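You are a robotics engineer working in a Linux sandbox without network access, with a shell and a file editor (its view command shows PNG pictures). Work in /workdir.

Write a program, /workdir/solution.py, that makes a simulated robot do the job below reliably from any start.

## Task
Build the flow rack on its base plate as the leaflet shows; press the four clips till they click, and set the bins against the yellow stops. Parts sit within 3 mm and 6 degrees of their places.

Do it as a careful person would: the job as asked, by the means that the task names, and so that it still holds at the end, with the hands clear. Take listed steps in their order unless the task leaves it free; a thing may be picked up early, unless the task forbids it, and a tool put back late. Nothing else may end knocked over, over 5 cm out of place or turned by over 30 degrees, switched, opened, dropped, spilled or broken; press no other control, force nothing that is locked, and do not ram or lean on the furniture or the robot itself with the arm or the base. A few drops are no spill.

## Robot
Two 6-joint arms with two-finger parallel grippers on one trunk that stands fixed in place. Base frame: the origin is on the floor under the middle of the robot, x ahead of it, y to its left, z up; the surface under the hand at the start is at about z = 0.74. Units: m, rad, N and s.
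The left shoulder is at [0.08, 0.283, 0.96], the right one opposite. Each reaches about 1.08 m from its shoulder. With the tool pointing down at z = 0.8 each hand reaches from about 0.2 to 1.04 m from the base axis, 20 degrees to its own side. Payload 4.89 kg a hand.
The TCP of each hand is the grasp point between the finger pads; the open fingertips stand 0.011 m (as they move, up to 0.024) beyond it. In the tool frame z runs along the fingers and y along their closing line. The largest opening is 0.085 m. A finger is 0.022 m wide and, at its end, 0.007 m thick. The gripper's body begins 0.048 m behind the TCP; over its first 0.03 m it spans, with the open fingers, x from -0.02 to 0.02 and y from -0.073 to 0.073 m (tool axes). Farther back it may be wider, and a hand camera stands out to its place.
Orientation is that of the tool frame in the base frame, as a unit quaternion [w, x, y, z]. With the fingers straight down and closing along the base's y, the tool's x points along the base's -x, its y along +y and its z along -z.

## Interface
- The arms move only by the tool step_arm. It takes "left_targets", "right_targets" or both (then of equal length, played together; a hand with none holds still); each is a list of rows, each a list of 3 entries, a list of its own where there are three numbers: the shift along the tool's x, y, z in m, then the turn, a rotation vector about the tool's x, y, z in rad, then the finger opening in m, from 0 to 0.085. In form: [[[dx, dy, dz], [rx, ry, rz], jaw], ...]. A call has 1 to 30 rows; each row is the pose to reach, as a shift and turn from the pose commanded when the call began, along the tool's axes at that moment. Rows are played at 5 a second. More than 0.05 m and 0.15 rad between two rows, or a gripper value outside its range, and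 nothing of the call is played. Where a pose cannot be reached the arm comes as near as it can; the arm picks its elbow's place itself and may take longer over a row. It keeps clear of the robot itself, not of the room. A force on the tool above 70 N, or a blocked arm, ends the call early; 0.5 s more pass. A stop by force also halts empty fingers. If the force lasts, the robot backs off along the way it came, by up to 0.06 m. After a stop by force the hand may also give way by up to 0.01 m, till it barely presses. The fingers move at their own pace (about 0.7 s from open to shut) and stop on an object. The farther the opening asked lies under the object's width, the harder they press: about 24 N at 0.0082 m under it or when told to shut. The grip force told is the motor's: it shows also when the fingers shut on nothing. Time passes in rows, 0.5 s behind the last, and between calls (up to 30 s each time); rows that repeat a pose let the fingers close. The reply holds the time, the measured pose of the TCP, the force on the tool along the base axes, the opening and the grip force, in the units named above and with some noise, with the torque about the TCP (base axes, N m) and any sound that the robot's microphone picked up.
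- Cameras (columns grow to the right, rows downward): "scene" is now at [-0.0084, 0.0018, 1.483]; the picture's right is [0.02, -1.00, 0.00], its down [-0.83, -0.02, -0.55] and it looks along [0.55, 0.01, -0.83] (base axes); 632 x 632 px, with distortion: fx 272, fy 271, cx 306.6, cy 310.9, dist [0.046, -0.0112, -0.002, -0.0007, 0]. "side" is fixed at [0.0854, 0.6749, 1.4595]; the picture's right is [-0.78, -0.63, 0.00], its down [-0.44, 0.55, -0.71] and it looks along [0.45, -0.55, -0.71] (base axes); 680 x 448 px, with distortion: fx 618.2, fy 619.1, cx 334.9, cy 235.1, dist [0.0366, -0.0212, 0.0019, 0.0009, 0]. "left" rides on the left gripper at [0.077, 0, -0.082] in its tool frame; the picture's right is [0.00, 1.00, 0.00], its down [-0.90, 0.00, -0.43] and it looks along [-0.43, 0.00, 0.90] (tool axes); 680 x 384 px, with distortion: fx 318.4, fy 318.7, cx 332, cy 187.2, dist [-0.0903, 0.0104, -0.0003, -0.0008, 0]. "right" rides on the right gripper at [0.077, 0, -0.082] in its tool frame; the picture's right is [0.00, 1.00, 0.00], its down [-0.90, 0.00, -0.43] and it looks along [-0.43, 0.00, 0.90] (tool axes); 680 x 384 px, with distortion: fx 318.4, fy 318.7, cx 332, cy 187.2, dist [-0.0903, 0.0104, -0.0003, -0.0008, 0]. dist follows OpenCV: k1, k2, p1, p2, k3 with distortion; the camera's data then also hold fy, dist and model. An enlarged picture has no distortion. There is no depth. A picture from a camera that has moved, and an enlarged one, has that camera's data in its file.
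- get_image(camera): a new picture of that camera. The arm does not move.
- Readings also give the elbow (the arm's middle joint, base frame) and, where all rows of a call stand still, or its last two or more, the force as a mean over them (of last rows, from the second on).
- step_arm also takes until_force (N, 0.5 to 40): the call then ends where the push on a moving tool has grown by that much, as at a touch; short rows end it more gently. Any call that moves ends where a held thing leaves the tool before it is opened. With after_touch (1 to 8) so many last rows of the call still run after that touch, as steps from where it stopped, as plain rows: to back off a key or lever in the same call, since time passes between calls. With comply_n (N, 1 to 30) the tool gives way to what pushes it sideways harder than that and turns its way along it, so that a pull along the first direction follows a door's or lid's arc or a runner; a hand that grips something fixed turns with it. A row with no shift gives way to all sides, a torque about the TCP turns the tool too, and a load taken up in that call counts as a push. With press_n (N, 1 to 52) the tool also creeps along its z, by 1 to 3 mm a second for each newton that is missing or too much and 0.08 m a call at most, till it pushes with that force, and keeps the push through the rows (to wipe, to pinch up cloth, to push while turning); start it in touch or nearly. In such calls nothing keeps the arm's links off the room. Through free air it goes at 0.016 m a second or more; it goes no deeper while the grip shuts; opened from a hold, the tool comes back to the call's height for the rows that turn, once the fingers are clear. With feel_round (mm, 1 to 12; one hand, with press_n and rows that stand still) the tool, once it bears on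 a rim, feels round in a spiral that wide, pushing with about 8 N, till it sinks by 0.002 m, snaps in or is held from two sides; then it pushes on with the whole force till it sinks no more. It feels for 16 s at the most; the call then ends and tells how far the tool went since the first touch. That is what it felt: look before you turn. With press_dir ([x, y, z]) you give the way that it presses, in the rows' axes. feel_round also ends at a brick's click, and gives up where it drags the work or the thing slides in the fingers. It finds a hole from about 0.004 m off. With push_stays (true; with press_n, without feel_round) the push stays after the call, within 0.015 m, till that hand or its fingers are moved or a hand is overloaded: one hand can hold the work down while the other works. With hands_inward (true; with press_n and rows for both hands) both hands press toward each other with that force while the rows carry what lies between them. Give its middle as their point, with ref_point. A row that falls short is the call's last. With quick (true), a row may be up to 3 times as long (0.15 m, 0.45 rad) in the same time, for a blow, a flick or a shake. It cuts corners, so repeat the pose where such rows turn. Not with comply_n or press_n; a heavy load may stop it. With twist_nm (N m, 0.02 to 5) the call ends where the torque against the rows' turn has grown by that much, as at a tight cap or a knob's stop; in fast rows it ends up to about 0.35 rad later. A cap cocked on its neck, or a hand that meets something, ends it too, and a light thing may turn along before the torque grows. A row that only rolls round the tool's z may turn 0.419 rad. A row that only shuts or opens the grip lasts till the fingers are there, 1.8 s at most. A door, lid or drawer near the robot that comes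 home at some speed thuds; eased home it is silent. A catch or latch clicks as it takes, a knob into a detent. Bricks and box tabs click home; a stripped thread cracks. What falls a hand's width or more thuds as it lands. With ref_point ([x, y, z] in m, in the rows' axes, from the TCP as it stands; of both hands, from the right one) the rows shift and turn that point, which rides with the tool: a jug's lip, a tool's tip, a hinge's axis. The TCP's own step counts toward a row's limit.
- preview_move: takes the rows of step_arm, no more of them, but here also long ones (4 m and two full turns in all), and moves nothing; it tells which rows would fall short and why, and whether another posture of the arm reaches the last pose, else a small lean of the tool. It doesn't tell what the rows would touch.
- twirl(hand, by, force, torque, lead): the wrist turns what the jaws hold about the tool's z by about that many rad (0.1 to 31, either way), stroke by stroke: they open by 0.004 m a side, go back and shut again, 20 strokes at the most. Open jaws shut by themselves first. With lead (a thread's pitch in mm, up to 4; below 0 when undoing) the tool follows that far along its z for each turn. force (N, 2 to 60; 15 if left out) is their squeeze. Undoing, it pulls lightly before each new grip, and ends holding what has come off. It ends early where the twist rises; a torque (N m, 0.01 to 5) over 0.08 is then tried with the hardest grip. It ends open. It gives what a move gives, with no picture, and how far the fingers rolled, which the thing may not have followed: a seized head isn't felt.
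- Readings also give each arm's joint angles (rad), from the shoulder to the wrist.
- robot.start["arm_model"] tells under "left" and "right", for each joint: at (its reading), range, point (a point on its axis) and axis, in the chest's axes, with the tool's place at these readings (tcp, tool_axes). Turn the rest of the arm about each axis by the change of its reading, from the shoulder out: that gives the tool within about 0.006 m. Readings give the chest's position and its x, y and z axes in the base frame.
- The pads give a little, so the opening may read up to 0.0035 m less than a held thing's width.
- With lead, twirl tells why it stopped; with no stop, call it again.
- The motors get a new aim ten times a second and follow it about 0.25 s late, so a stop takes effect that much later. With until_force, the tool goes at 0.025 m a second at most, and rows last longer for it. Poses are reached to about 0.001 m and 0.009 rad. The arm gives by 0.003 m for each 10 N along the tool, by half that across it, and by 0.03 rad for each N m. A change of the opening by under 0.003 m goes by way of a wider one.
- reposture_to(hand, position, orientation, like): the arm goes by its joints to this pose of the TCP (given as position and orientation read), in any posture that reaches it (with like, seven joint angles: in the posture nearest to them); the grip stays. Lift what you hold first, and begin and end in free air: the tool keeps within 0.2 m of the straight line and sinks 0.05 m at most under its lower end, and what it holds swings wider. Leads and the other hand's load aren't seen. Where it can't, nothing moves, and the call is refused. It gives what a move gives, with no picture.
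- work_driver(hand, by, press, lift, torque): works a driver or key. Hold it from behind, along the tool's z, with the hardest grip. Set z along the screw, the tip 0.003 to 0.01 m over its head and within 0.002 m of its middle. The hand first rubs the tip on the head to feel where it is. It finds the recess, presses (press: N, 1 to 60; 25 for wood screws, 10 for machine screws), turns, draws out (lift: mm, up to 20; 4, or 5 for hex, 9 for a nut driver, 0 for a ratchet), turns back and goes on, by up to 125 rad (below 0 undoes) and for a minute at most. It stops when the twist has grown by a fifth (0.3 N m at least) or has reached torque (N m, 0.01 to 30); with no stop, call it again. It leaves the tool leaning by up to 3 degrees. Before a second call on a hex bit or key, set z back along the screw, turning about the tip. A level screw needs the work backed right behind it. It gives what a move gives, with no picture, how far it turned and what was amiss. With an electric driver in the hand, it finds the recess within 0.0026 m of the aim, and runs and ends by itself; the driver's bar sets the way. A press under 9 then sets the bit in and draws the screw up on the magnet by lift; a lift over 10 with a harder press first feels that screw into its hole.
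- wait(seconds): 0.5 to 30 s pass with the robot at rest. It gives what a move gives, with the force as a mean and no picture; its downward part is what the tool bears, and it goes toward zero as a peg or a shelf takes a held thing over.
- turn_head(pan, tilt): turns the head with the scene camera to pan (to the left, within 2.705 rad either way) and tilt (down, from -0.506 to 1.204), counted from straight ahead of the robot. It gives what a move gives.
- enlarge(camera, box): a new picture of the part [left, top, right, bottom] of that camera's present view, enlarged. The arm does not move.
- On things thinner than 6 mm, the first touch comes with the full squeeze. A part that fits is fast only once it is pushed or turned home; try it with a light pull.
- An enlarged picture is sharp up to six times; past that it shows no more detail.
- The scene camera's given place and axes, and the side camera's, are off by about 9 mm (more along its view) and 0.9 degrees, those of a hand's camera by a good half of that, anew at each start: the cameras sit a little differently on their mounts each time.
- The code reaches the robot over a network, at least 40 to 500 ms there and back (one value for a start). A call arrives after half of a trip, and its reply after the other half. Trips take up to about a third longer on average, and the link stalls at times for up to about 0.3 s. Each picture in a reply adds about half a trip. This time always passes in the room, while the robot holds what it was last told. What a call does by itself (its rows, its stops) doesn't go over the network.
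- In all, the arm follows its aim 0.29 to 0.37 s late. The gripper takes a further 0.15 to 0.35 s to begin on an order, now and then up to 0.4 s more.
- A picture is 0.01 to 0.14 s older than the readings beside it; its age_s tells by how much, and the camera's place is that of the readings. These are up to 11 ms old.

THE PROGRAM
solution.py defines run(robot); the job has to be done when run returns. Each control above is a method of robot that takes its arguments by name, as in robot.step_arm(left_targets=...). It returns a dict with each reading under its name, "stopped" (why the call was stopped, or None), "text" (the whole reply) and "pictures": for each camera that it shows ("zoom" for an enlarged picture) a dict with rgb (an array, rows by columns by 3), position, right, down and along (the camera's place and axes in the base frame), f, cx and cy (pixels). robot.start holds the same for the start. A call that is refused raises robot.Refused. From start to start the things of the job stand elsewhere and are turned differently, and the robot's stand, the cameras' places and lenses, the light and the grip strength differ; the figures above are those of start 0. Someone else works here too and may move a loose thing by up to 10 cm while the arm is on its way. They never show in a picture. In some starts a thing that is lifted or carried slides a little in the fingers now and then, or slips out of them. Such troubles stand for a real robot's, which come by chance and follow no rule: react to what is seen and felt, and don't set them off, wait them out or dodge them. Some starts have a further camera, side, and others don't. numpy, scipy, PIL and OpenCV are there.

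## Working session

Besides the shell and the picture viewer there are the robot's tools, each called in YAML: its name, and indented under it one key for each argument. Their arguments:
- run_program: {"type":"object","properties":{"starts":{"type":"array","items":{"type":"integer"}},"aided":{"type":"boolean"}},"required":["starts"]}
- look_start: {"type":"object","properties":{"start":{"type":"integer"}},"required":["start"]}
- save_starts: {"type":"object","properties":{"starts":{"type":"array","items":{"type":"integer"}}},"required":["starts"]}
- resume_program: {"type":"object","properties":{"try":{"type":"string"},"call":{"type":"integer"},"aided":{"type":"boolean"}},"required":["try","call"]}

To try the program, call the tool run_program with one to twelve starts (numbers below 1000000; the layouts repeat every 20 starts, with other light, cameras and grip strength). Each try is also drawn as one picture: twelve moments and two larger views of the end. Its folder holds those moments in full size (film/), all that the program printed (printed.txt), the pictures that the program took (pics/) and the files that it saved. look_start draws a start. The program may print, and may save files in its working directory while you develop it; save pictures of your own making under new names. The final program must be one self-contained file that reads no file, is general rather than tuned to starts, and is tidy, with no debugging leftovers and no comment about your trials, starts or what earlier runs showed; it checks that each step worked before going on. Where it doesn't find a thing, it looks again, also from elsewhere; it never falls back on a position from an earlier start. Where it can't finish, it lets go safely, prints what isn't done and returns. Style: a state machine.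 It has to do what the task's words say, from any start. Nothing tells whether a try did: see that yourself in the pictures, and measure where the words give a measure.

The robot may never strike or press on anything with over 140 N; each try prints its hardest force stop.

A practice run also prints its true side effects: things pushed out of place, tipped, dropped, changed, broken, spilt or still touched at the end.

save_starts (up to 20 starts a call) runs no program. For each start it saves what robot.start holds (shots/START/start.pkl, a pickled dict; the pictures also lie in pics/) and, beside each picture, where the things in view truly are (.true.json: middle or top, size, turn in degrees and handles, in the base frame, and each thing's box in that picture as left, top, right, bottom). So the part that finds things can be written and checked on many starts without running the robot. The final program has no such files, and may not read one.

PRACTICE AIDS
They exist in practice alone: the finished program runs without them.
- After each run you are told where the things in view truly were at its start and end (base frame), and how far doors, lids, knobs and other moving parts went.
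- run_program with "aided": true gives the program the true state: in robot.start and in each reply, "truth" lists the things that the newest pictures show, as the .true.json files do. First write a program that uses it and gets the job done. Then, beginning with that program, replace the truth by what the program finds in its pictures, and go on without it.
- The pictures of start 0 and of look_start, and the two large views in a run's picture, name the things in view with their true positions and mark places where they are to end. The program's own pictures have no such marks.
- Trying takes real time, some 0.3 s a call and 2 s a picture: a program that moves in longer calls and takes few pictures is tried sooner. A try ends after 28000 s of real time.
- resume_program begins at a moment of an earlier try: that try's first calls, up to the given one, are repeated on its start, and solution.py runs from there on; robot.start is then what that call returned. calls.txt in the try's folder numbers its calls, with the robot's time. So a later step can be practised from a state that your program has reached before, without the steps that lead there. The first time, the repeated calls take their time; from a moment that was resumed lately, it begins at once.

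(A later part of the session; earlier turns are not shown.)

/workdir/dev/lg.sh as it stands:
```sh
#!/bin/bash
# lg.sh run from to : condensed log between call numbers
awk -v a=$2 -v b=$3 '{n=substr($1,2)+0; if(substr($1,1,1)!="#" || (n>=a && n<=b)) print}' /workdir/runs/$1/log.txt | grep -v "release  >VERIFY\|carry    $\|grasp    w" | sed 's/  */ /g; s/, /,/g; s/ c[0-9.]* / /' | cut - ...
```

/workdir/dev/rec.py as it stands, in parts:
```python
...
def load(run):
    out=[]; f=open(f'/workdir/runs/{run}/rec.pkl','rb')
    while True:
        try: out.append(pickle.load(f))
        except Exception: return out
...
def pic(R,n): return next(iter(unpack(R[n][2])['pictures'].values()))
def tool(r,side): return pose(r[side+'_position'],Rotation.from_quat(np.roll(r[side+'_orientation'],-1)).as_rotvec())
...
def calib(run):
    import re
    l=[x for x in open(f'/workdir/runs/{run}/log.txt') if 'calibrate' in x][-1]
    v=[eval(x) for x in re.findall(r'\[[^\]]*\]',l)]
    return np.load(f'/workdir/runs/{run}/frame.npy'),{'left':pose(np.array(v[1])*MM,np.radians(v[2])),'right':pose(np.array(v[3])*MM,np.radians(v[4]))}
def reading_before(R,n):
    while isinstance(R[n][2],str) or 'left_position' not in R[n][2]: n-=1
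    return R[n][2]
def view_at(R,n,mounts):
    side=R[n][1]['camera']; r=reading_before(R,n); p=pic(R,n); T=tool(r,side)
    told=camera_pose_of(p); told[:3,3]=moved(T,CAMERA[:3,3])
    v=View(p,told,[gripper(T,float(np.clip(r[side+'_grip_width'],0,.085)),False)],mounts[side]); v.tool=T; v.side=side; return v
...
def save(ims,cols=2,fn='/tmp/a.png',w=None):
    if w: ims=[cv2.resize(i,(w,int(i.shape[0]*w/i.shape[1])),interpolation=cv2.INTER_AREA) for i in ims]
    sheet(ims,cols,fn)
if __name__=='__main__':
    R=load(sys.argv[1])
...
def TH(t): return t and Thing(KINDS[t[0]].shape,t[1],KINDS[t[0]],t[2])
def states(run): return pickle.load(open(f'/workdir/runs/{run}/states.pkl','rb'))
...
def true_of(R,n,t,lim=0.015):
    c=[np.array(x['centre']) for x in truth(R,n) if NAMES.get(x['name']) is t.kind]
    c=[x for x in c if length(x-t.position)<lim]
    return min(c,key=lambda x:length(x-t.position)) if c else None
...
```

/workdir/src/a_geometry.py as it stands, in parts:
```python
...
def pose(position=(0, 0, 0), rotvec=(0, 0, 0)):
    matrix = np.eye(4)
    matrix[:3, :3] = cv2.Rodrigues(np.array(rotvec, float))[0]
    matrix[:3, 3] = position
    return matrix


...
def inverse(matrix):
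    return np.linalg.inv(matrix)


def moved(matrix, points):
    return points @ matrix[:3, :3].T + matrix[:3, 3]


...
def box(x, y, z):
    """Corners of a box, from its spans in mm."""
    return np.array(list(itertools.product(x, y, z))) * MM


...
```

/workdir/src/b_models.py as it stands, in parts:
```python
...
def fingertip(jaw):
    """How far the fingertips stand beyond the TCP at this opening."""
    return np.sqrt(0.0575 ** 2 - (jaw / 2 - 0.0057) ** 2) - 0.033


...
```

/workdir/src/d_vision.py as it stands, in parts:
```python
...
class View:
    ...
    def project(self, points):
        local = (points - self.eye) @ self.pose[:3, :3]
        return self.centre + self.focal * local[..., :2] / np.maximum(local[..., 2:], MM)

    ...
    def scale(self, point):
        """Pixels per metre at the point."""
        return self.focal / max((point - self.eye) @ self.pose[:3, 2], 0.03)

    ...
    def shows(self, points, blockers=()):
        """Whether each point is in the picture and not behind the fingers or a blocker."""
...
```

run_program:
  starts: [5,6,11,12,13,14,15]
  aided: true

```text
start 5: the program ran to its end; ended at 1746 s after 975 calls; force stops 1, the hardest at 70 N; side effects: none; picture: runs/010_start5/film.png
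truly, at the start (base frame, m): long cream post middle [0.331, -0.19, 0.787], turned 97.0 degrees; black pipe saddle middle [0.263, -0.242, 0.762], turned -4.0 degrees; long cream post middle [0.323, -0.531, 0.787], turned -89.0 degrees; black pipe saddle middle [0.233, -0.421, 0.762], turned -11.0 degrees; short blue post middle [0.358, -0.249, 0.775], turned -28.0 degrees; black pipe saddle middle [0.264, -0.182, 0.762], turned -79.0 degrees; short blue post middle [0.356, -0.444, 0.775], turned -92.0 degrees; black pipe saddle middle [0.255, -0.519, 0.762], turned -62.0 degrees; grey pipe rail middle [0.478, -0.257, 0.762], turned -56.0 degrees; grey pipe rail middle [0.486, -0.5, 0.76], turned 0.0 degrees; white glide track middle [0.504, -0.1, 0.759], turned 83.0 degrees; small red bin middle [0.349, -0.096, 0.761], turned -6.0 degrees; white glide track middle [0.489, -0.575, 0.759], turned -89.0 degrees; small yellow bin middle [0.331, -0.62, 0.761], turned 0.0 degrees; green sign middle [0.256, -0.34, 0.766], turned -90.0 degrees; steel pipe clip middle [0.315, -0.308, 0.753], turned -78.0 degrees
truly, at the end (base frame, m): long cream post middle [0.561, -0.255, 0.795], turned 78.0 degrees; black pipe saddle middle [0.562, -0.425, 0.845], turned -90.0 degrees; long cream post middle [0.561, -0.425, 0.795], turned -57.0 degrees; black pipe saddle middle [0.432, -0.425, 0.82], turned -90.0 degrees; short blue post middle [0.431, -0.255, 0.783], turned -46.0 degrees; black pipe saddle middle [0.561, -0.255, 0.845], turned -90.0 degrees; short blue post middle [0.431, -0.425, 0.783], turned -71.0 degrees; black pipe saddle middle [0.432, -0.255, 0.82], turned 90.0 degrees; grey pipe rail middle [0.431, -0.338, 0.836], turned 90.0 degrees; grey pipe rail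 middle [0.562, -0.339, 0.861], turned 90.0 degrees; white glide track middle [0.494, -0.304, 0.862], turned -89.0 degrees; small red bin middle [0.439, -0.305, 0.876], turned -89.0 degrees; white glide track middle [0.494, -0.375, 0.862], turned -90.0 degrees; small yellow bin middle [0.439, -0.374, 0.876], turned -90.0 degrees; green sign middle [0.298, -0.234, 0.741], turned -8.0 degrees; steel pipe clip middle [0.562, -0.425, 0.866], turned -90.0 degrees
saddle (back right), carry: DROP saddle (back right) row 6/25 at [-136.9, 82.0, 115.3]
clip (front left), carry: DROP clip (front left) row 18/28 at [-68.8, -33.4, 168.8]
clip (front right), carry: DROP clip (front right) row 6/27 at [-208.2, -72.1, 113.3]
clip (front right): the clip is not where it was
clip (front right): the clip is not where it was
clip (front right): the clip is not where it was
clip (front right): the clip is not where it was
clip (front right): the clip is not where it was
track (right), carry: DROP track (right) row 7/22 at [-136.1, 79.8, 187.7]
red bin (left), carry: DROP red bin (left) row 14/19 at [-58.7, 53.8, 206.1]
sign (front slot), grasp: the fingers closed to 1 mm
sign (front slot), grasp: the fingers closed to 0 mm
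sign (front slot), grasp: stopped in row 2 (right hand): the force on the tool passed its limit at 70 N (the readings are from after the stop); the commanded pose is now the measured one
sign (front slot), grasp: the fingers closed to 12 mm
sign (front slot), grasp: stopped in row 3 (left hand): the held thing left the tool; the commanded pose is now the measured one
The flow rack is built.

start 6: the program ran to its end; ended at 332 s after 164 calls; force stops 0; side effects: none; picture: runs/010_start6/film.png
truly, at the start (base frame, m): long cream post middle [0.49, -0.041, 0.787], turned 31.0 degrees; black pipe saddle middle [0.464, 0.058, 0.762], turned -25.0 degrees; long cream post middle [0.735, -0.044, 0.787], turned -90.0 degrees; black pipe saddle middle [0.665, -0.026, 0.762], turned -55.0 degrees; short blue post middle [0.518, 0.099, 0.775], turned 47.0 degrees; black pipe saddle middle [0.406, 0.085, 0.762], turned -48.0 degrees; short blue post middle [0.645, -0.155, 0.775], turned 150.0 degrees; black pipe saddle middle [0.745, -0.12, 0.762], turned 34.0 degrees; grey pipe rail middle [0.577, 0.252, 0.76], turned 45.0 degrees; grey pipe rail middle [0.7, 0.119, 0.762], turned -52.0 degrees; white glide track middle [0.511, 0.327, 0.759], turned -47.0 degrees; small red bin middle [0.447, 0.163, 0.761], turned 50.0 degrees; white glide track middle [0.862, -0.047, 0.759], turned -64.0 degrees; small yellow bin middle [0.767, -0.197, 0.761], turned -31.0 degrees; green sign middle [0.527, -0.024, 0.766], turned -45.0 degrees; steel pipe clip middle [0.544, 0.034, 0.753], turned -108.0 degrees
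truly, at the end (base frame, m): long cream post middle [0.627, 0.254, 0.754], turned -47.0 degrees; black pipe saddle middle [0.464, 0.058, 0.762], turned -25.0 degrees; long cream post middle [0.683, 0.252, 0.795], turned -70.0 degrees; black pipe saddle middle [0.665, -0.026, 0.762], turned -55.0 degrees; short blue post middle [0.518, 0.099, 0.775], turned 47.0 degrees; black pipe saddle middle [0.406, 0.085, 0.762], turned -48.0 degrees; short blue post middle [0.645, -0.155, 0.775], turned 150.0 degrees; black pipe saddle middle [0.745, -0.12, 0.762], turned 34.0 degrees; grey pipe rail middle [0.577, 0.252, 0.76], turned 45.0 degrees; grey pipe rail middle [0.7, 0.118, 0.762], turned -51.0 degrees; white glide track middle [0.511, 0.327, 0.759], turned -47.0 degrees; small red bin middle [0.447, 0.163, 0.761], turned 50.0 degrees; white glide track middle [0.862, -0.047, 0.759], turned -64.0 degrees; small yellow bin middle [0.767, -0.197, 0.761], turned -31.0 degrees; green sign middle [0.527, -0.024, 0.766], turned -45.0 degrees; steel pipe clip middle [0.544, 0.034, 0.753], turned -108.0 degrees
cream post (back left), carry: DROP cream post (back left) row 17/25 at [27.4, 67.8, 206.5]
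Not done: cream post (back right), blue post (front left), blue post (front right), saddle (back left), saddle (back right), saddle (front left), saddle (front right), rail (back), rail (front), clip (back left), clip (back right), clip (front left), clip (front right), track (left), track (right), yellow bin (right), red bin (left), sign (front slot).

start 11: the program ran to its end; ended at 1406 s after 686 calls; force stops 0; side effects: none; picture: runs/010_start11/film.png
truly, at the start (base frame, m): long cream post middle [0.47, 0.048, 0.787], turned 160.0 degrees; black pipe saddle middle [0.591, -0.017, 0.762], turned 51.0 degrees; long cream post middle [0.476, -0.122, 0.787], turned 4.0 degrees; black pipe saddle middle [0.579, -0.169, 0.762], turned 71.0 degrees; short blue post middle [0.477, 0.141, 0.775], turned -67.0 degrees; black pipe saddle middle [0.403, 0.062, 0.762], turned -44.0 degrees; short blue post middle [0.941, 0.014, 0.775], turned -36.0 degrees; black pipe saddle middle [0.642, -0.227, 0.762], turned 37.0 degrees; grey pipe rail middle [0.705, 0.106, 0.762], turned -137.0 degrees; grey pipe rail middle [0.768, -0.01, 0.76], turned 45.0 degrees; white glide track middle [0.532, 0.335, 0.759], turned -49.0 degrees; small red bin middle [0.394, 0.167, 0.761], turned 52.0 degrees; white glide track middle [0.82, -0.05, 0.759], turned -43.0 degrees; small yellow bin middle [0.711, -0.165, 0.761], turned 38.0 degrees; green sign middle [0.492, -0.059, 0.766], turned -45.0 degrees; steel pipe clip middle [0.536, 0.021, 0.753], turned -51.0 degrees
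truly, at the end (base frame, m): long cream post middle [0.768, 0.096, 0.795], turned -175.0 degrees; black pipe saddle middle [0.686, -0.046, 0.77], turned -57.0 degrees; long cream post middle [0.648, 0.216, 0.795], turned 34.0 degrees; black pipe saddle middle [0.648, 0.217, 0.845], turned 134.0 degrees; short blue post middle [0.676, 0.004, 0.783], turned -1.0 degrees; black pipe saddle middle [0.556, 0.124, 0.82], turned 135.0 degrees; short blue post middle [0.556, 0.124, 0.783], turned 172.0 degrees; black pipe saddle middle [0.768, 0.096, 0.845], turned -45.0 degrees; grey pipe rail middle [0.705, 0.105, 0.762], turned -137.0 degrees; grey pipe rail middle [0.768, -0.01, 0.76], turned 46.0 degrees; white glide track middle [0.532, 0.335, 0.759], turned -49.0 degrees; small red bin middle [0.394, 0.167, 0.761], turned 52.0 degrees; white glide track middle [0.82, -0.05, 0.759], turned -43.0 degrees; small yellow bin middle [0.711, -0.165, 0.761], turned 38.0 degrees; green sign middle [0.492, -0.059, 0.766], turned -45.0 degrees; steel pipe clip middle [0.536, 0.021, 0.753], turned -51.0 degrees
blue post (front left), carry: DROP blue post (front left) row 12/11 at [-65.0, 84.0, 118.3]
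blue post (front left), seat: the hand touched something on its way
blue post (front right), carry: DROP blue post (front right) row 6/43 at [-85.7, 83.1, 135.4]
saddle (back left), carry: DROP saddle (back left) row 12/20 at [-12.1, 87.9, 153.2]
saddle (back right), carry: DROP saddle (back right) row 5/19 at [-86.1, -58.6, 147.0]
saddle (back right), grasp: the fingers closed to 0 mm
saddle (front left), carry: DROP saddle (front left) row 18/20 at [-65.1, 69.4, 137.6]
Not done: saddle (front right), rail (back), rail (front), clip (back left), clip (back right), clip (front left), clip (front right), track (left), track (right), yellow bin (right), red bin (left), sign (front slot).

start 12: the program ran to its end; ended at 408 s after 175 calls; force stops 0; side effects: none; picture: runs/010_start12/film.png
truly, at the start (base frame, m): long cream post middle [0.445, 0.002, 0.787], turned -91.0 degrees; black pipe saddle middle [0.284, -0.187, 0.762], turned -104.0 degrees; long cream post middle [0.335, -0.378, 0.787], turned 160.0 degrees; black pipe saddle middle [0.247, -0.403, 0.762], turned 8.0 degrees; short blue post middle [0.223, -0.283, 0.775], turned 51.0 degrees; black pipe saddle middle [0.267, -0.128, 0.762], turned -99.0 degrees; short blue post middle [0.363, -0.31, 0.775], turned -38.0 degrees; black pipe saddle middle [0.366, -0.442, 0.762], turned -95.0 degrees; grey pipe rail middle [0.486, -0.13, 0.76], turned 0.0 degrees; grey pipe rail middle [0.481, -0.346, 0.762], turned -61.0 degrees; white glide track middle [0.574, -0.042, 0.759], turned -95.0 degrees; small red bin middle [0.351, -0.055, 0.761], turned 16.0 degrees; white glide track middle [0.49, -0.547, 0.759], turned -62.0 degrees; small yellow bin middle [0.348, -0.545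, 0.761], turned 1.0 degrees; green sign middle [0.256, -0.29, 0.766], turned -90.0 degrees; steel pipe clip middle [0.356, -0.192, 0.753], turned 14.0 degrees
truly, at the end (base frame, m): long cream post middle [0.489, -0.072, 0.779], turned 22.0 degrees; black pipe saddle middle [0.284, -0.187, 0.762], turned -104.0 degrees; long cream post middle [0.561, -0.205, 0.795], turned -166.0 degrees; black pipe saddle middle [0.247, -0.403, 0.762], turned 8.0 degrees; short blue post middle [0.223, -0.283, 0.775], turned 51.0 degrees; black pipe saddle middle [0.267, -0.128, 0.762], turned -99.0 degrees; short blue post middle [0.363, -0.31, 0.775], turned -38.0 degrees; black pipe saddle middle [0.366, -0.442, 0.762], turned -95.0 degrees; grey pipe rail middle [0.486, -0.13, 0.76], turned 0.0 degrees; grey pipe rail middle [0.481, -0.346, 0.762], turned -61.0 degrees; white glide track middle [0.575, -0.039, 0.759], turned -98.0 degrees; small red bin middle [0.351, -0.055, 0.761], turned 16.0 degrees; white glide track middle [0.49, -0.547, 0.759], turned -62.0 degrees; small yellow bin middle [0.348, -0.545, 0.761], turned 1.0 degrees; green sign middle [0.256, -0.29, 0.766], turned -90.0 degrees; steel pipe clip middle [0.356, -0.192, 0.753], turned 14.0 degrees
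cream post (back left), carry: DROP cream post (back left) row 15/20 at [68.7, 85.0, 183.6]
cream post (back right): the cream post is not where it was
cream post (back right): the cream post is not where it was
Not done: cream post (back right), blue post (front left), blue post (front right), saddle (back left), saddle (back right), saddle (front left), saddle (front right), rail (back), rail (front), clip (back left), clip (back right), clip (front left), clip (front right), track (left), track (right), yellow bin (right), red bin (left), sign (front slot).

start 13: the program ran to its end; ended at 927 s after 433 calls; force stops 0; side effects: none; picture: runs/010_start13/film.png
truly, at the start (base frame, m): long cream post middle [0.577, -0.081, 0.787], turned -176.0 degrees; black pipe saddle middle [0.462, -0.104, 0.762], turned -35.0 degrees; long cream post middle [0.813, -0.322, 0.787], turned 131.0 degrees; black pipe saddle middle [0.604, -0.234, 0.762], turned -130.0 degrees; short blue post middle [0.337, 0.044, 0.775], turned -103.0 degrees; black pipe saddle middle [0.408, -0.051, 0.762], turned -155.0 degrees; short blue post middle [0.692, -0.195, 0.775], turned -17.0 degrees; black pipe saddle middle [0.653, -0.309, 0.762], turned 27.0 degrees; grey pipe rail middle [0.577, 0.11, 0.76], turned 45.0 degrees; grey pipe rail middle [0.758, 0.004, 0.762], turned 104.0 degrees; white glide track middle [0.538, 0.186, 0.759], turned 147.0 degrees; small red bin middle [0.423, 0.06, 0.761], turned 48.0 degrees; white glide track middle [0.891, -0.154, 0.759], turned -17.0 degrees; small yellow bin middle [0.753, -0.269, 0.761], turned 49.0 degrees; green sign middle [0.527, -0.165, 0.766], turned -45.0 degrees; steel pipe clip middle [0.514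, -0.047, 0.753], turned -12.0 degrees
truly, at the end (base frame, m): long cream post middle [0.683, 0.11, 0.795], turned -146.0 degrees; black pipe saddle middle [0.716, -0.105, 0.832], turned -41.0 degrees; long cream post middle [0.803, -0.01, 0.795], turned 155.0 degrees; black pipe saddle middle [0.591, 0.019, 0.82], turned -45.0 degrees; short blue post middle [0.711, -0.102, 0.783], turned -134.0 degrees; black pipe saddle middle [0.683, 0.11, 0.845], turned 135.0 degrees; short blue post middle [0.591, 0.019, 0.783], turned 2.0 degrees; black pipe saddle middle [0.803, -0.01, 0.845], turned -45.0 degrees; grey pipe rail middle [0.577, 0.11, 0.76], turned 45.0 degrees; grey pipe rail middle [0.758, 0.004, 0.762], turned 104.0 degrees; white glide track middle [0.538, 0.186, 0.759], turned 147.0 degrees; small red bin middle [0.423, 0.06, 0.761], turned 48.0 degrees; white glide track middle [0.891, -0.154, 0.759], turned -17.0 degrees; small yellow bin middle [0.753, -0.269, 0.761], turned 49.0 degrees; green sign middle [0.633, -0.286, 0.763], turned -90.0 degrees; steel pipe clip middle [0.514, -0.047, 0.753], turned -12.0 degrees
saddle (back left), carry: DROP saddle (back left) row 5/21 at [-150.3, 72.7, 113.5]
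saddle (back right), carry: DROP saddle (back right) row 12/23 at [-39.9, -139.2, 129.2]
saddle (front left), carry: DROP saddle (front left) row 17/19 at [-64.8, 85.4, 138.9]
saddle (front right), grasp: the hand touched something on its way
saddle (front right), carry: DROP saddle (front right) row 17/19 at [-65.2, -94.5, 144.3]
blue post (front right): not seen in its place
Not done: blue post (front right), saddle (front right), rail (back), rail (front), clip (back left), clip (back right), clip (front left), clip (front right), track (left), track (right), yellow bin (right), red bin (left), sign (front slot).

start 14: the program ran to its end; ended at 944 s after 428 calls; force stops 0; side effects: none; picture: runs/010_start14/film.png
truly, at the start (base frame, m): long cream post middle [0.477, 0.038, 0.787], turned -68.0 degrees; black pipe saddle middle [0.388, -0.037, 0.762], turned -34.0 degrees; long cream post middle [0.823, -0.153, 0.787], turned 176.0 degrees; black pipe saddle middle [0.512, -0.155, 0.762], turned -60.0 degrees; short blue post middle [0.6, -0.158, 0.775], turned -35.0 degrees; black pipe saddle middle [0.32, 0.031, 0.762], turned -17.0 degrees; short blue post middle [0.561, -0.214, 0.775], turned -121.0 degrees; black pipe saddle middle [0.656, -0.315, 0.762], turned 122.0 degrees; grey pipe rail middle [0.506, 0.181, 0.76], turned 45.0 degrees; grey pipe rail middle [0.662, 0.069, 0.762], turned -80.0 degrees; white glide track middle [0.445, 0.242, 0.759], turned 123.0 degrees; small red bin middle [0.351, 0.127, 0.761], turned 42.0 degrees; white glide track middle [0.813, -0.067, 0.759], turned -43.0 degrees; small yellow bin middle [0.674, -0.222, 0.761], turned 42.0 degrees; green sign middle [0.457, -0.095, 0.766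], turned -45.0 degrees; steel pipe clip middle [0.567, -0.094, 0.753], turned -63.0 degrees
truly, at the end (base frame, m): long cream post middle [0.612, 0.181, 0.795], turned -56.0 degrees; black pipe saddle middle [0.55, -0.057, 0.758], turned -134.0 degrees; long cream post middle [0.732, 0.061, 0.795], turned -172.0 degrees; black pipe saddle middle [0.613, 0.181, 0.845], turned -45.0 degrees; short blue post middle [0.52, 0.089, 0.783], turned -18.0 degrees; black pipe saddle middle [0.733, 0.061, 0.845], turned -45.0 degrees; short blue post middle [0.641, -0.031, 0.783], turned -90.0 degrees; black pipe saddle middle [0.52, 0.089, 0.82], turned 135.0 degrees; grey pipe rail middle [0.506, 0.181, 0.76], turned 45.0 degrees; grey pipe rail middle [0.662, 0.069, 0.762], turned -80.0 degrees; white glide track middle [0.445, 0.242, 0.759], turned 123.0 degrees; small red bin middle [0.351, 0.127, 0.761], turned 42.0 degrees; white glide track middle [0.813, -0.067, 0.759], turned -43.0 degrees; small yellow bin middle [0.676, -0.225, 0.761], turned 44.0 degrees; green sign middle [0.457, -0.095, 0.766], turned -45.0 degrees; steel pipe clip middle [0.567, -0.094, 0.753], turned -63.0 degrees
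saddle (back left), carry: DROP saddle (back left) row 14/21 at [3.6, 72.8, 163.8]
saddle (front left), carry: DROP saddle (front left) row 14/26 at [-106.4, -82.1, 144.6]
saddle (front left), grasp: the hand touched something on its way
saddle (front right), grasp: the hand touched something on its way
saddle (front right), grasp: the hand touched something on its way
saddle (front right), grasp: the hand touched something on its way
saddle (front right), grasp: the hand touched something on its way
saddle (front right), grasp: the hand touched something on its way
saddle (front right), grasp: the hand touched something on its way
saddle (front right), carry: DROP saddle (front right) row 10/21 at [-143.8, -5.0, 111.2]
Not done: saddle (front right), rail (back), rail (front), clip (back left), clip (back right), clip (front left), clip (front right), track (left), track (right), yellow bin (right), red bin (left), sign (front slot).

start 15: the program ran to its end; ended at 1310 s after 573 calls; force stops 0; side effects: none; picture: runs/010_start15/film.png
truly, at the start (base frame, m): long cream post middle [0.649, -0.079, 0.787], turned -119.0 degrees; black pipe saddle middle [0.397, -0.038, 0.762], turned -23.0 degrees; long cream post middle [0.398, 0.065, 0.787], turned -94.0 degrees; black pipe saddle middle [0.508, -0.156, 0.762], turned 89.0 degrees; short blue post middle [0.456, 0.04, 0.775], turned -38.0 degrees; black pipe saddle middle [0.346, 0.019, 0.762], turned -53.0 degrees; short blue post middle [0.597, -0.123, 0.775], turned 59.0 degrees; black pipe saddle middle [0.565, -0.199, 0.762], turned -16.0 degrees; grey pipe rail middle [0.506, 0.181, 0.76], turned 45.0 degrees; grey pipe rail middle [0.613, 0.09, 0.762], turned -27.0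 degrees; white glide track middle [0.483, 0.269, 0.759], turned -43.0 degrees; small red bin middle [0.356, 0.146, 0.761], turned 48.0 degrees; white glide track middle [0.832, -0.088, 0.759], turned -56.0 degrees; small yellow bin middle [0.677, -0.223, 0.761], turned 169.0 degrees; green sign middle [0.457, -0.095, 0.766], turned -45.0 degrees; steel pipe clip middle [0.478, -0.016, 0.753], turned -27.0 degrees
truly, at the end (base frame, m): long cream post middle [0.612, 0.181, 0.795], turned -99.0 degrees; black pipe saddle middle [0.612, 0.181, 0.845], turned -45.0 degrees; long cream post middle [0.733, 0.061, 0.795], turned 56.0 degrees; black pipe saddle middle [0.641, -0.031, 0.82], turned 135.0 degrees; short blue post middle [0.52, 0.089, 0.783], turned -33.0 degrees; black pipe saddle middle [0.733, 0.061, 0.845], turned -45.0 degrees; short blue post middle [0.641, -0.031, 0.783], turned 96.0 degrees; black pipe saddle middle [0.521, 0.089, 0.82], turned -45.0 degrees; grey pipe rail middle [0.673, 0.121, 0.861], turned 135.0 degrees; grey pipe rail middle [0.581, 0.029, 0.836], turned -45.0 degrees; white glide track middle [0.599, 0.099, 0.862], turned -45.0 degrees; small red bin middle [0.559, 0.059, 0.876], turned -45.0 degrees; white glide track middle [0.651, 0.047, 0.862], turned -45.0 degrees; small yellow bin middle [0.611, 0.007, 0.876], turned -45.0 degrees; green sign middle [0.552, 0.0, 0.771], turned 135.0 degrees; steel pipe clip middle [0.583, 0.027, 0.761], turned -31.0 degrees
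cream post (back right), carry: DROP cream post (back right) row 7/23 at [-104.5, 61.5, 181.4]
blue post (front right), carry: DROP blue post (front right) row 16/10 at [-64.5, -85.3, 116.3]
blue post (front right), seat: the hand touched something on its way
saddle (back left), carry: DROP saddle (back left) row 7/22 at [-135.9, 110.3, 128.0]
clip (back left), carry: DROP clip (back left) row 10/18 at [-5.3, 62.1, 171.9]
sign (front slot), carry: DROP sign (front slot) row 7/35 at [-213.7, -0.6, 127.0]
sign (front slot), grasp: the fingers closed to 0 mm
sign (front slot): stopped 9 mm above its place
The flow rack is built.
```

```bash
cd /workdir/dev; cat /tmp/f1.txt /tmp/f2.txt | wc -l; cat /tmp/f1.txt /tmp/f2.txt | grep -v " A\?ok "; cat /tmp/f1.txt /tmp/f2.txt | grep -c " Aok"; ./lg.sh 010_start6 75 200
```

```text
200
0 17 track (left) rest 3 [-12. 210.] AAAAAA 14
6 8 clip (back right) rest 0 [-48.  16.] NONE 5
7 18 clip (front right) rest 2 [-182. -112.] AAok 4
21 6 red bin (left) rest 2 [-176.  157.] NONE 0
23 0 track (right) rest 1 [ 122. -295.] AAAAAA 9
27 0 track (right) rest 0 [ 34. -22.] NONE 1
37 3 track (right) rest 2 [ -5. -31.] NONE 4
38 4 clip (back left) rest 0 [12. 71.] NONE 4
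39 19 clip (back right) rest 0 [-14. -59.] NONE 4
41 13 sign (front slot) rest 1 [-159.   16.] NONE 1
45 18 clip (front left) rest 2 [-95.  64.] NONE 2
50 15 red bin (left) rest 4 [-24.  -4.] NONE 1
52 19 clip (front right) rest 1 [-143.   30.] ook 5
57 1 track (right) rest 3 [37. 33.] NONE 2
58 10 saddle (front left) rest 1 [-174.   56.] ook 2
59 15 clip (front left) rest 2 [-168.   66.] AAAok 7
68 9 clip (back left) rest 1 [34. 57.] NONE 2
73 16 clip (back left) rest 0 [-74.  43.] NONE 4
89 17 clip (front left) rest 2 [-204.    9.] AAok 4
95 8 clip (back right) rest 1 [-45.  34.] NONE 3
97 2 track (left) rest 0 [-2. 43.] NONE 2
99 19 clip (back right) rest 0 [57.  3.] NONE 7
105 5 track (left) rest 1 [ -1. -62.] NONE 1
107 2 track (left) rest 1 [-13. 223.] AAAAAA 10
109 11 clip (back right) rest 1 [-52. -20.] NONE 3
115 12 track (right) rest 1 [ 12. -17.] NONE 1
122 17 sign (front slot) rest 1 [-189.  -15.] NONE 0
124 17 red bin (left) rest 5 [-169.  112.] AAok 9
128 14 track (left) rest 0 [44. 17.] NONE 2
138 12 clip (front left) rest 2 [-167.   78.] AAok 4
140 12 track (left) rest 2 [  22. -228.] AAAAAA 13
148 1 track (left) rest 0 [24.  2.] NONE 2
151 14 clip (back left) rest 0 [-10. -34.] NONE 4
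159 17 red bin (left) rest 2 [-20.  39.] NONE 2
165 11 clip (back left) rest 2 [71. 39.] NONE 2
169 18 clip (back left) rest 0 [-2. 57.] NONE 3
170 15 red bin (left) rest 1 [-20.  10.] NONE 2
183 19 sign (front slot) rest 1 [-287.  -40.] NONE 0
186 0 clip (front left) rest 1 [-59.  50.] NONE 2
197 18 sign (front slot) rest 1 [-284.   14.] NONE 0
199 8 track (left) rest 0 [-13.  27.] NONE 5
34
#76 156+8 approach s0.77->0.89 [-0.1,-0.1,0.0]
#84 178+0 align inhand [0.1,0.1,-1.4] [-0.1,-0.2,-1.2] s0.84
#85 178+6 seat off [0.6,-0.3,-0.1] [0.2,-0.0,0.1] F[0.7,-0.1,1.3] click False
#89 188+0 verify >CHOOSE s0.88 [-0.1,0.2,0.0] [0.0,0.0,0.0]
#90 188+0 choose cream post (back right) >SURVEY 
#90 188+36 survey lack [] rai0.94 red0.86 yel0.86 sig0.81 cli0.76 blu0.76 sad0.75 tra0.74 tra0.74 sad0.72 cli0.68 sad0.67 cli0.66 sad0.64 cli0.61 rai0.58 cre0.82 blu0.57
#112 224+0 choose cream post (back right) >SURVEY 
#112 224+56 survey lack [] rai0.94 red0.86 yel0.86 sig0.81 cli0.76 blu0.76 sad0.75 tra0.74 tra0.74 sad0.72 cli0.68 sad0.67 cli0.66 sad0.64 cli0.61 rai0.58 cre0.82 blu0.57
#139 280+0 choose cream post (back right) >SURVEY 
#139 280+39 survey lack [] rai0.94 red0.86 yel0.86 sig0.81 cli0.76 blu0.76 sad0.75 tra0.74 tra0.74 sad0.72 cli0.68 sad0.67 cli0.66 sad0.64 cli0.61 rai0.58 cre0.82 blu0.57
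#161 319+0 choose cream post (back right) >WITHDRAW 
#161 319+13 withdraw 
```

```bash
cd /workdir/dev; cat > lastview.py <<'E'
"""lastview.py run x y z [k]: crops of the last k hand pictures that show the point"""
from rec import *
def crops(run,P,k=3,before=10**9,half=.11,size=400):
    R=load(run); F,M=calib(run); out=[]
    for n in range(min(len(R)-1,before),0,-1):
        if R[n][0]=='enlarge' and R[n][1]['camera'] in M:
            v=view_at(R,n,M)
            if v.shows(P[None])[0] and np.abs(v.project(P)/v.size-.5).max()<.4:
                u=v.project(P); s=size/2/(half*v.scale(P))
                im=cv2.warpAffine(pic(R,n)['rgb'],np.array([[s,0,size/2-s*u[0]],[0,s,size/2-s*u[1]]]),(size,size),flags=cv2.INTER_CUBIC)
                cv2.putText(im,f'{run} {n}',(5,20),0,0.6,(255,255,0),2); out.append(im)
                if len(out)==k: break
    return out
if __name__=='__main__':
    ims=[]
    for a in sys.argv[2:]:
        run,*p=a.split(','); ims+=crops(run,np.array(p[:3],float)/1000,int(sys.argv[1]),int(p[3]) if len(p)>3 else 10**9,size=340)
    save(ims,4)
E
python3 lastview.py 2 010_start6,627,254,754 010_start11,686,-46,770 010_start12,489,-72,779 010_start13,716,-105,832 010_start14,550,-57,758 010_start15,583,27,761
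```

```text
(no output)
```

View /tmp/a.png

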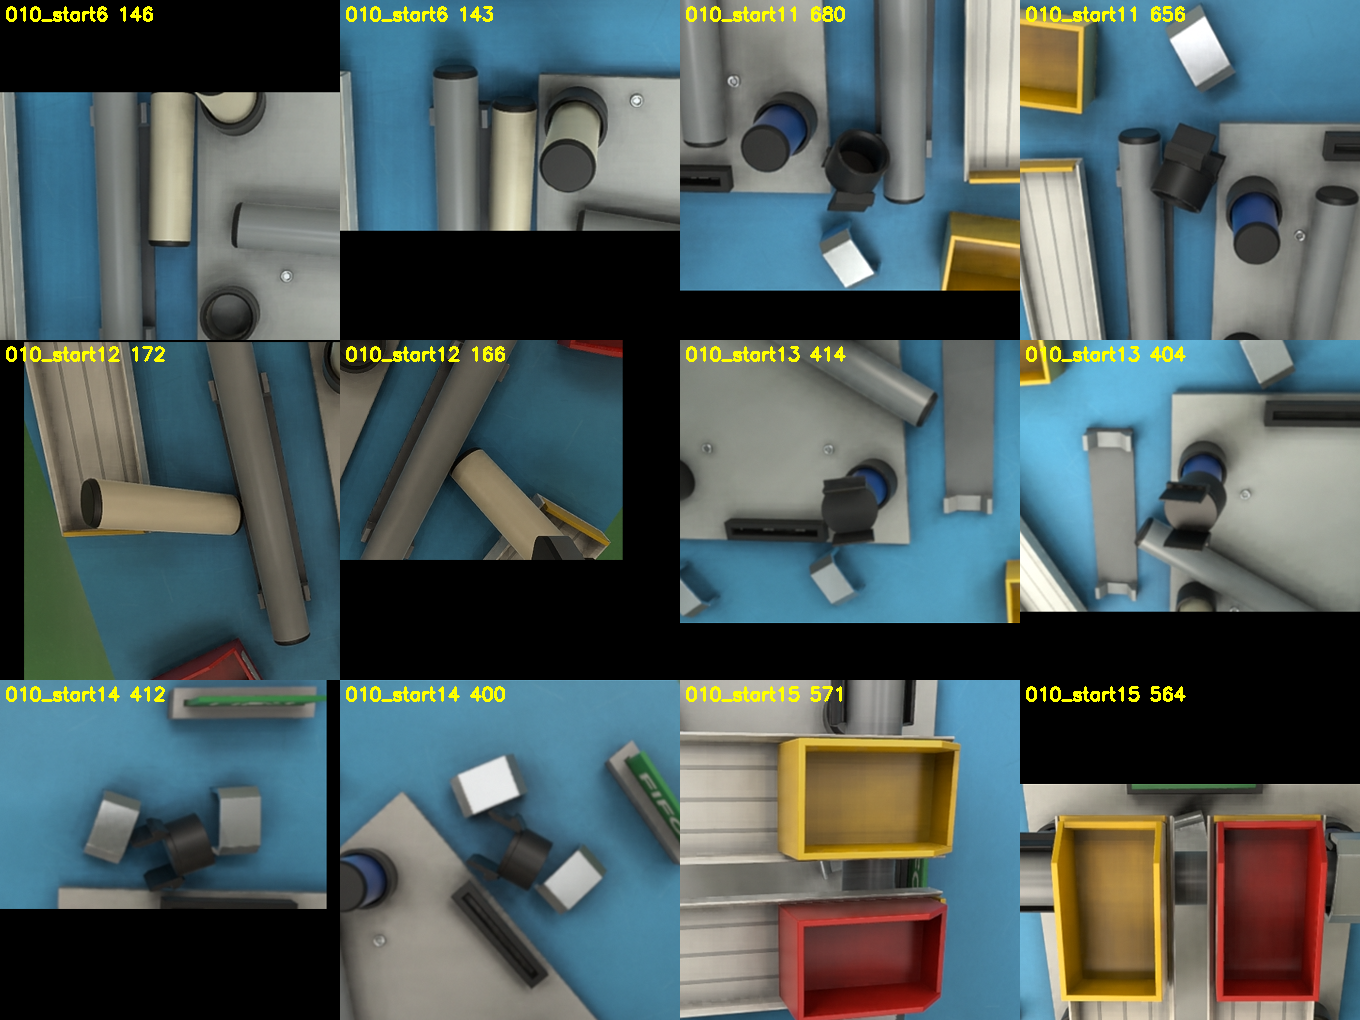

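```bash
cd /workdir/dev; cat > why.py <<'E'
"""why.py run: for each halted grasp/approach, the believed part against the truth"""
from rec import *
for run in sys.argv[1:]:
    R=load(run); S=states(run); F,M=calib(run); print(run)
    for k,(nm,a,b) in enumerate(S[:-1]):
        if (nm,S[k+1][0]) in (('grasp','recover'),('approach','search'),('seat','recover')):
            p=b['plan']; t=TH(p['part']); tr=true_of(R,a['n'] if nm!='approach' else b['n'],t,.05); r=reading_before(R,b['n'])
            print(' ',a['n'],nm,b['side'][0],t.kind.name,(moved(inverse(F),t.position)*1e3).round(),'up',t.pose[2,:3].round(2),f's{t.score:.2f}','err',None if tr is None else ((t.position-tr)*1e3).round(1),'w',round(p['width']*1e3),'tilt',round(np.degrees(np.arccos(-p['pick'][2,2].clip(-1,1)))),'tool off',(moved(inverse(p['put' if nm=='seat' else 'pick']),b['tool'][:3,3])*1e3).round(1),np.round(r[b['side']+'_ft_force']))
E
python3 why.py 010_start14 010_start5 010_start13 010_start15 010_start11 010_start12
```

```text
010_start14
  208 grasp l saddle [173. -46.  21.] up [-0.99  0.    0.12] s0.65 err [ 0.4  0.6 -1.4] w 36 tilt 7 tool off [-0.8  0.1 -5.9] [-1. -0.  1.]
  262 grasp l saddle [173. -46.  21.] up [-0.99  0.    0.12] s0.65 err [ 0.5  0.6 -1.4] w 36 tilt 7 tool off [-0.3 -0.3 -4.5] [ 0. -1. -0.]
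  277 grasp l saddle [173. -46.  21.] up [-0.99  0.    0.12] s0.65 err [ 0.6  0.5 -1.4] w 36 tilt 7 tool off [ 0.1  0.5 -5.5] [-1.  0.  0.]
  293 grasp l saddle [173. -46.  21.] up [-0.99  0.    0.12] s0.61 err [ 0.5  0.  -1.4] w 36 tilt 7 tool off [ 0.4 -0.9 -5. ] [-0. -0. -0.]
  308 grasp l saddle [173. -46.  21.] up [-0.99  0.    0.12] s0.62 err [ 0.5  0.3 -1.4] w 36 tilt 7 tool off [ 0.7  0.2 -3. ] [-1. -0.  0.]
  330 grasp l saddle [174. -46.  21.] up [-0.99  0.    0.12] s0.66 err [ 0.3  1.  -1.4] w 36 tilt 7 tool off [-0.6 -0.1 -3.3] [-1. -0.  1.]
  346 grasp l saddle [173. -46.  21.] up [-0.99  0.    0.12] s0.67 err [ 0.3  0.8 -1.4] w 36 tilt 7 tool off [-0.3 -0.1 -2.5] [-1.  1. -1.]
010_start5
  395 approach r clip [-246.  -72.   14.] up [-0.12  0.99  0.03] s0.56 err None w 43 tilt 62 tool off [  1.3  -0.4 -99.9] [ 0.  0. -0.]
  456 approach r clip [  73. -224.   87.] up [ 0.49 -0.04  0.87] s0.68 err None w 43 tilt 30 tool off [ -0.3  -1.  -99.8] [-1.  0.  0.]
  490 approach r clip [ -65. -244.   28.] up [-0.08  0.07  0.99] s0.48 err None w 43 tilt 6 tool off [ -0.1  -0.3 -99.4] [-1.  0. -0.]
  549 approach r clip [-72. 250.  20.] up [ 0.04 -0.16  0.99] s0.48 err None w 43 tilt 9 tool off [  -1.4    0.2 -100.7] [0. 0. 1.]
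  566 approach r clip [-170.  182.   77.] up [ 0.45 -0.39  0.8 ] s0.57 err None w 43 tilt 37 tool off [ -0.2   0.1 -99.5] [-0.  0. -0.]
  871 grasp l sign [-210.  123.    2.] up [-1.   -0.    0.06] s0.79 err [0.5 2.6 0.5] w 70 tilt 27 tool off [-3.8  0.5 -5.4] [ 0. -1. 14.]
  891 grasp r sign [-211.  121.    2.] up [-1.   -0.    0.06] s0.81 err [0.5 2.3 0.5] w 70 tilt 27 tool off [-1.8  0.6 -6.7] [-2.  1. 20.]
  908 grasp r sign [-210.  121.    2.] up [-1.   -0.    0.06] s0.82 err [0.2 1.7 0.5] w 70 tilt 27 tool off [ 0.4  0.3 -1.8] [ 1.  1. -1.]
  931 grasp r sign [-185.  107.    2.] up [-1. -0.  0.] s0.73 err [0.3 1.1 0.4] w 70 tilt 30 tool off [-2.2  1.  -8.3] [-3.  3. 31.]
  951 grasp l sign [-182.  105.    2.] up [-1. -0.  0.] s0.45 err [11.2 -1.8  0.4] w 70 tilt 30 tool off [ 4.8 -1.9 -6.4] [1. 2. 6.]
010_start13
  308 grasp r saddle [-205.  -21.   21.] up [0.35 0.93 0.11] s0.63 err [-0.8  0.1 -0.2] w 43 tilt 56 tool off [ 0.1  0.1 -2.3] [-0.  0.  0.]
010_start15
  143 seat l blue post [-161. -119.   35.] up [0. 0. 1.] s0.83 err [ 0.  -0.2 -0.4] w 28 tilt 0 tool off [  0.4  -0.1 -25.4] [ 0. -0.  0.]
  520 grasp r sign [-202.   19.    2.] up [-1.  0.  0.] s0.88 err [-0.5 -1.5  0.1] w 70 tilt 30 tool off [-4.2 -0.3 -6.5] [-2. -0. 18.]
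010_start11
  169 seat r blue post [ 129. -265.   35.] up [0. 0. 1.] s0.82 err None w 28 tilt 30 tool off [ 26.3  -1.6 -46.1] [-0.  0.  3.]
  407 grasp r saddle [-253. -224.   22.] up [0. 0. 1.] s0.86 err [-0.  -0.3  0.3] w 43 tilt 0 tool off [-0.6  0.9  0.5] [ 0. -0. -0.]
010_start12
  89 approach r cream post [ -7. 219.  35.] up [-0.91  0.23  0.35] s0.48 err [ 0.5  1.4 -3.4] w 28 tilt 55 tool off [  -0.4   -4.8 -101.1] [-1.  0. -0.]
  162 approach r cream post [-46. 106.  78.] up [-0.08 -0.08  0.99] s0.51 err None w 28 tilt 6 tool off [   1.1    0.8 -100.8] [ 0. -1. -1.]
```

```bash
cd /workdir/dev; python3 - <<'E'
from rec import *
for run,ns in (('010_start5',(871,891,908,931,951)),('010_start15',(520,))):
    R=load(run); S=states(run); F,M=calib(run); print(run,F[2,3])
    if run.endswith('15'): ns=[a['n'] for nm,a,b in S if nm=='grasp' and a['n']>=520]
    for n in ns:
        for m in range(n+2,n+4):
            nm,kw,r=R[m]; s='left' if 'left_targets' in kw else 'right'; T=tool(r,s); w=r[s+'_grip_width']
            c=moved(T,box((-11,11),(-w*500,w*500),(fingertip(max(w,0))*1e3,)))[:,2]
            print(m,round(w*1e3,1),'corner z',np.sort((c-.74)*1e3)[:2].round(1),np.round(r[s+'_ft_force']),end=' | ')
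        print()
E
./lg.sh 010_start15 515 570; python3 lastview.py 4 010_start14,725,129,760,345 010_start5,250,-412,754,420
```

```text
010_start5 0.7399074136837793
873 82.4 corner z [6.9 7. ] [-0.  1. -0.] | 874 0.6 corner z [2. 2.] [ 0. -1. 14.] | 
893 82.4 corner z [6.2 6.3] [-0. -0. -1.] | 894 0.0 corner z [2.3 2.3] [-2.  1. 20.] | 
910 82.1 corner z [5.9 5.9] [ 0. -0.  0.] | 911 53.6 corner z [0.2 0.3] [ 1.  1. -1.] | 
933 82.4 corner z [5.4 5.8] [0. 0. 0.] | 934 12.1 corner z [2.4 2.4] [-3.  3. 31.] | 
953 82.1 corner z [4.2 4.4] [-0. -1. -0.] | 954 0.0 corner z [2.3 2.3] [1. 2. 6.] | 
010_start15 0.7396120202397102
522 77.4 corner z [3.4 3.6] [ 0. -0.  0.] | 523 0.0 corner z [1.8 1.8] [-2. -0. 18.] | 
541 84.8 corner z [5.2 5.3] [-0.  0.  0.] | 542 70.0 corner z [0.5 0.8] [-0. -1.  1.] | 
GAVE UP clip (front right)
#515 1161+0 choose sign (front slot) right sign at [471.2,-53.2,741.1] -> sign (front slot) h3.0 w70 tilt 30/60 gap 6.0/6.0
#517 1161+10 approach s0.86->0.88 [-0.7,-1.3,0.0]
#520 1172+11 grasp >!!Halted: the fingers closed to 0 mm w0.0
#523 1183+5 recover 
#525 1188+22 search >CHOOSE lack [] 
#534 1210+0 choose sign (front slot) left sign at [461.8,-39.3,741.1] -> sign (front slot) h3.0 w70 tilt 30/60 gap 6.0/6.0
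#536 1210+7 approach s0.89->0.82 [-0.3,-0.7,0.0]
#545 1237+0 align inhand [-1.1,0.7,0.5] [0.0,0.5,-0.8] s0.90
#546 1237+10 seat >ALIGN off [-20.3,-0.5,55.6] [0.1,0.1,0.1] F[-0.2,0.8,-1.0] click False
#550 1247+0 align inhand [-1.1,0.9,0.5] [-0.0,0.9,-0.7] s0.90
#551 1247+7 seat off [0.1,0.2,1.6] [0.3,-0.3,0.1] F[0.9,0.4,0.8] click False
#555 1260+0 verify >CHOOSE s0.88 [0.1,0.1,0.0] [0.0,0.0,0.5]
#556 1260+0 choose None >INSPECT 
#556 1260+42 inspect cre0.88/0.5 cre0.88/0.4 blu0.84/0.4 blu0.43/0.4 sad0.87/0.3 sad0.88/0.1 sad0.87/0.6 sad0.84/0.2 rai0.86/0.4 rai0.88/0.5 cli0.91/0.1 cli0.89/0.6 cli0.
```

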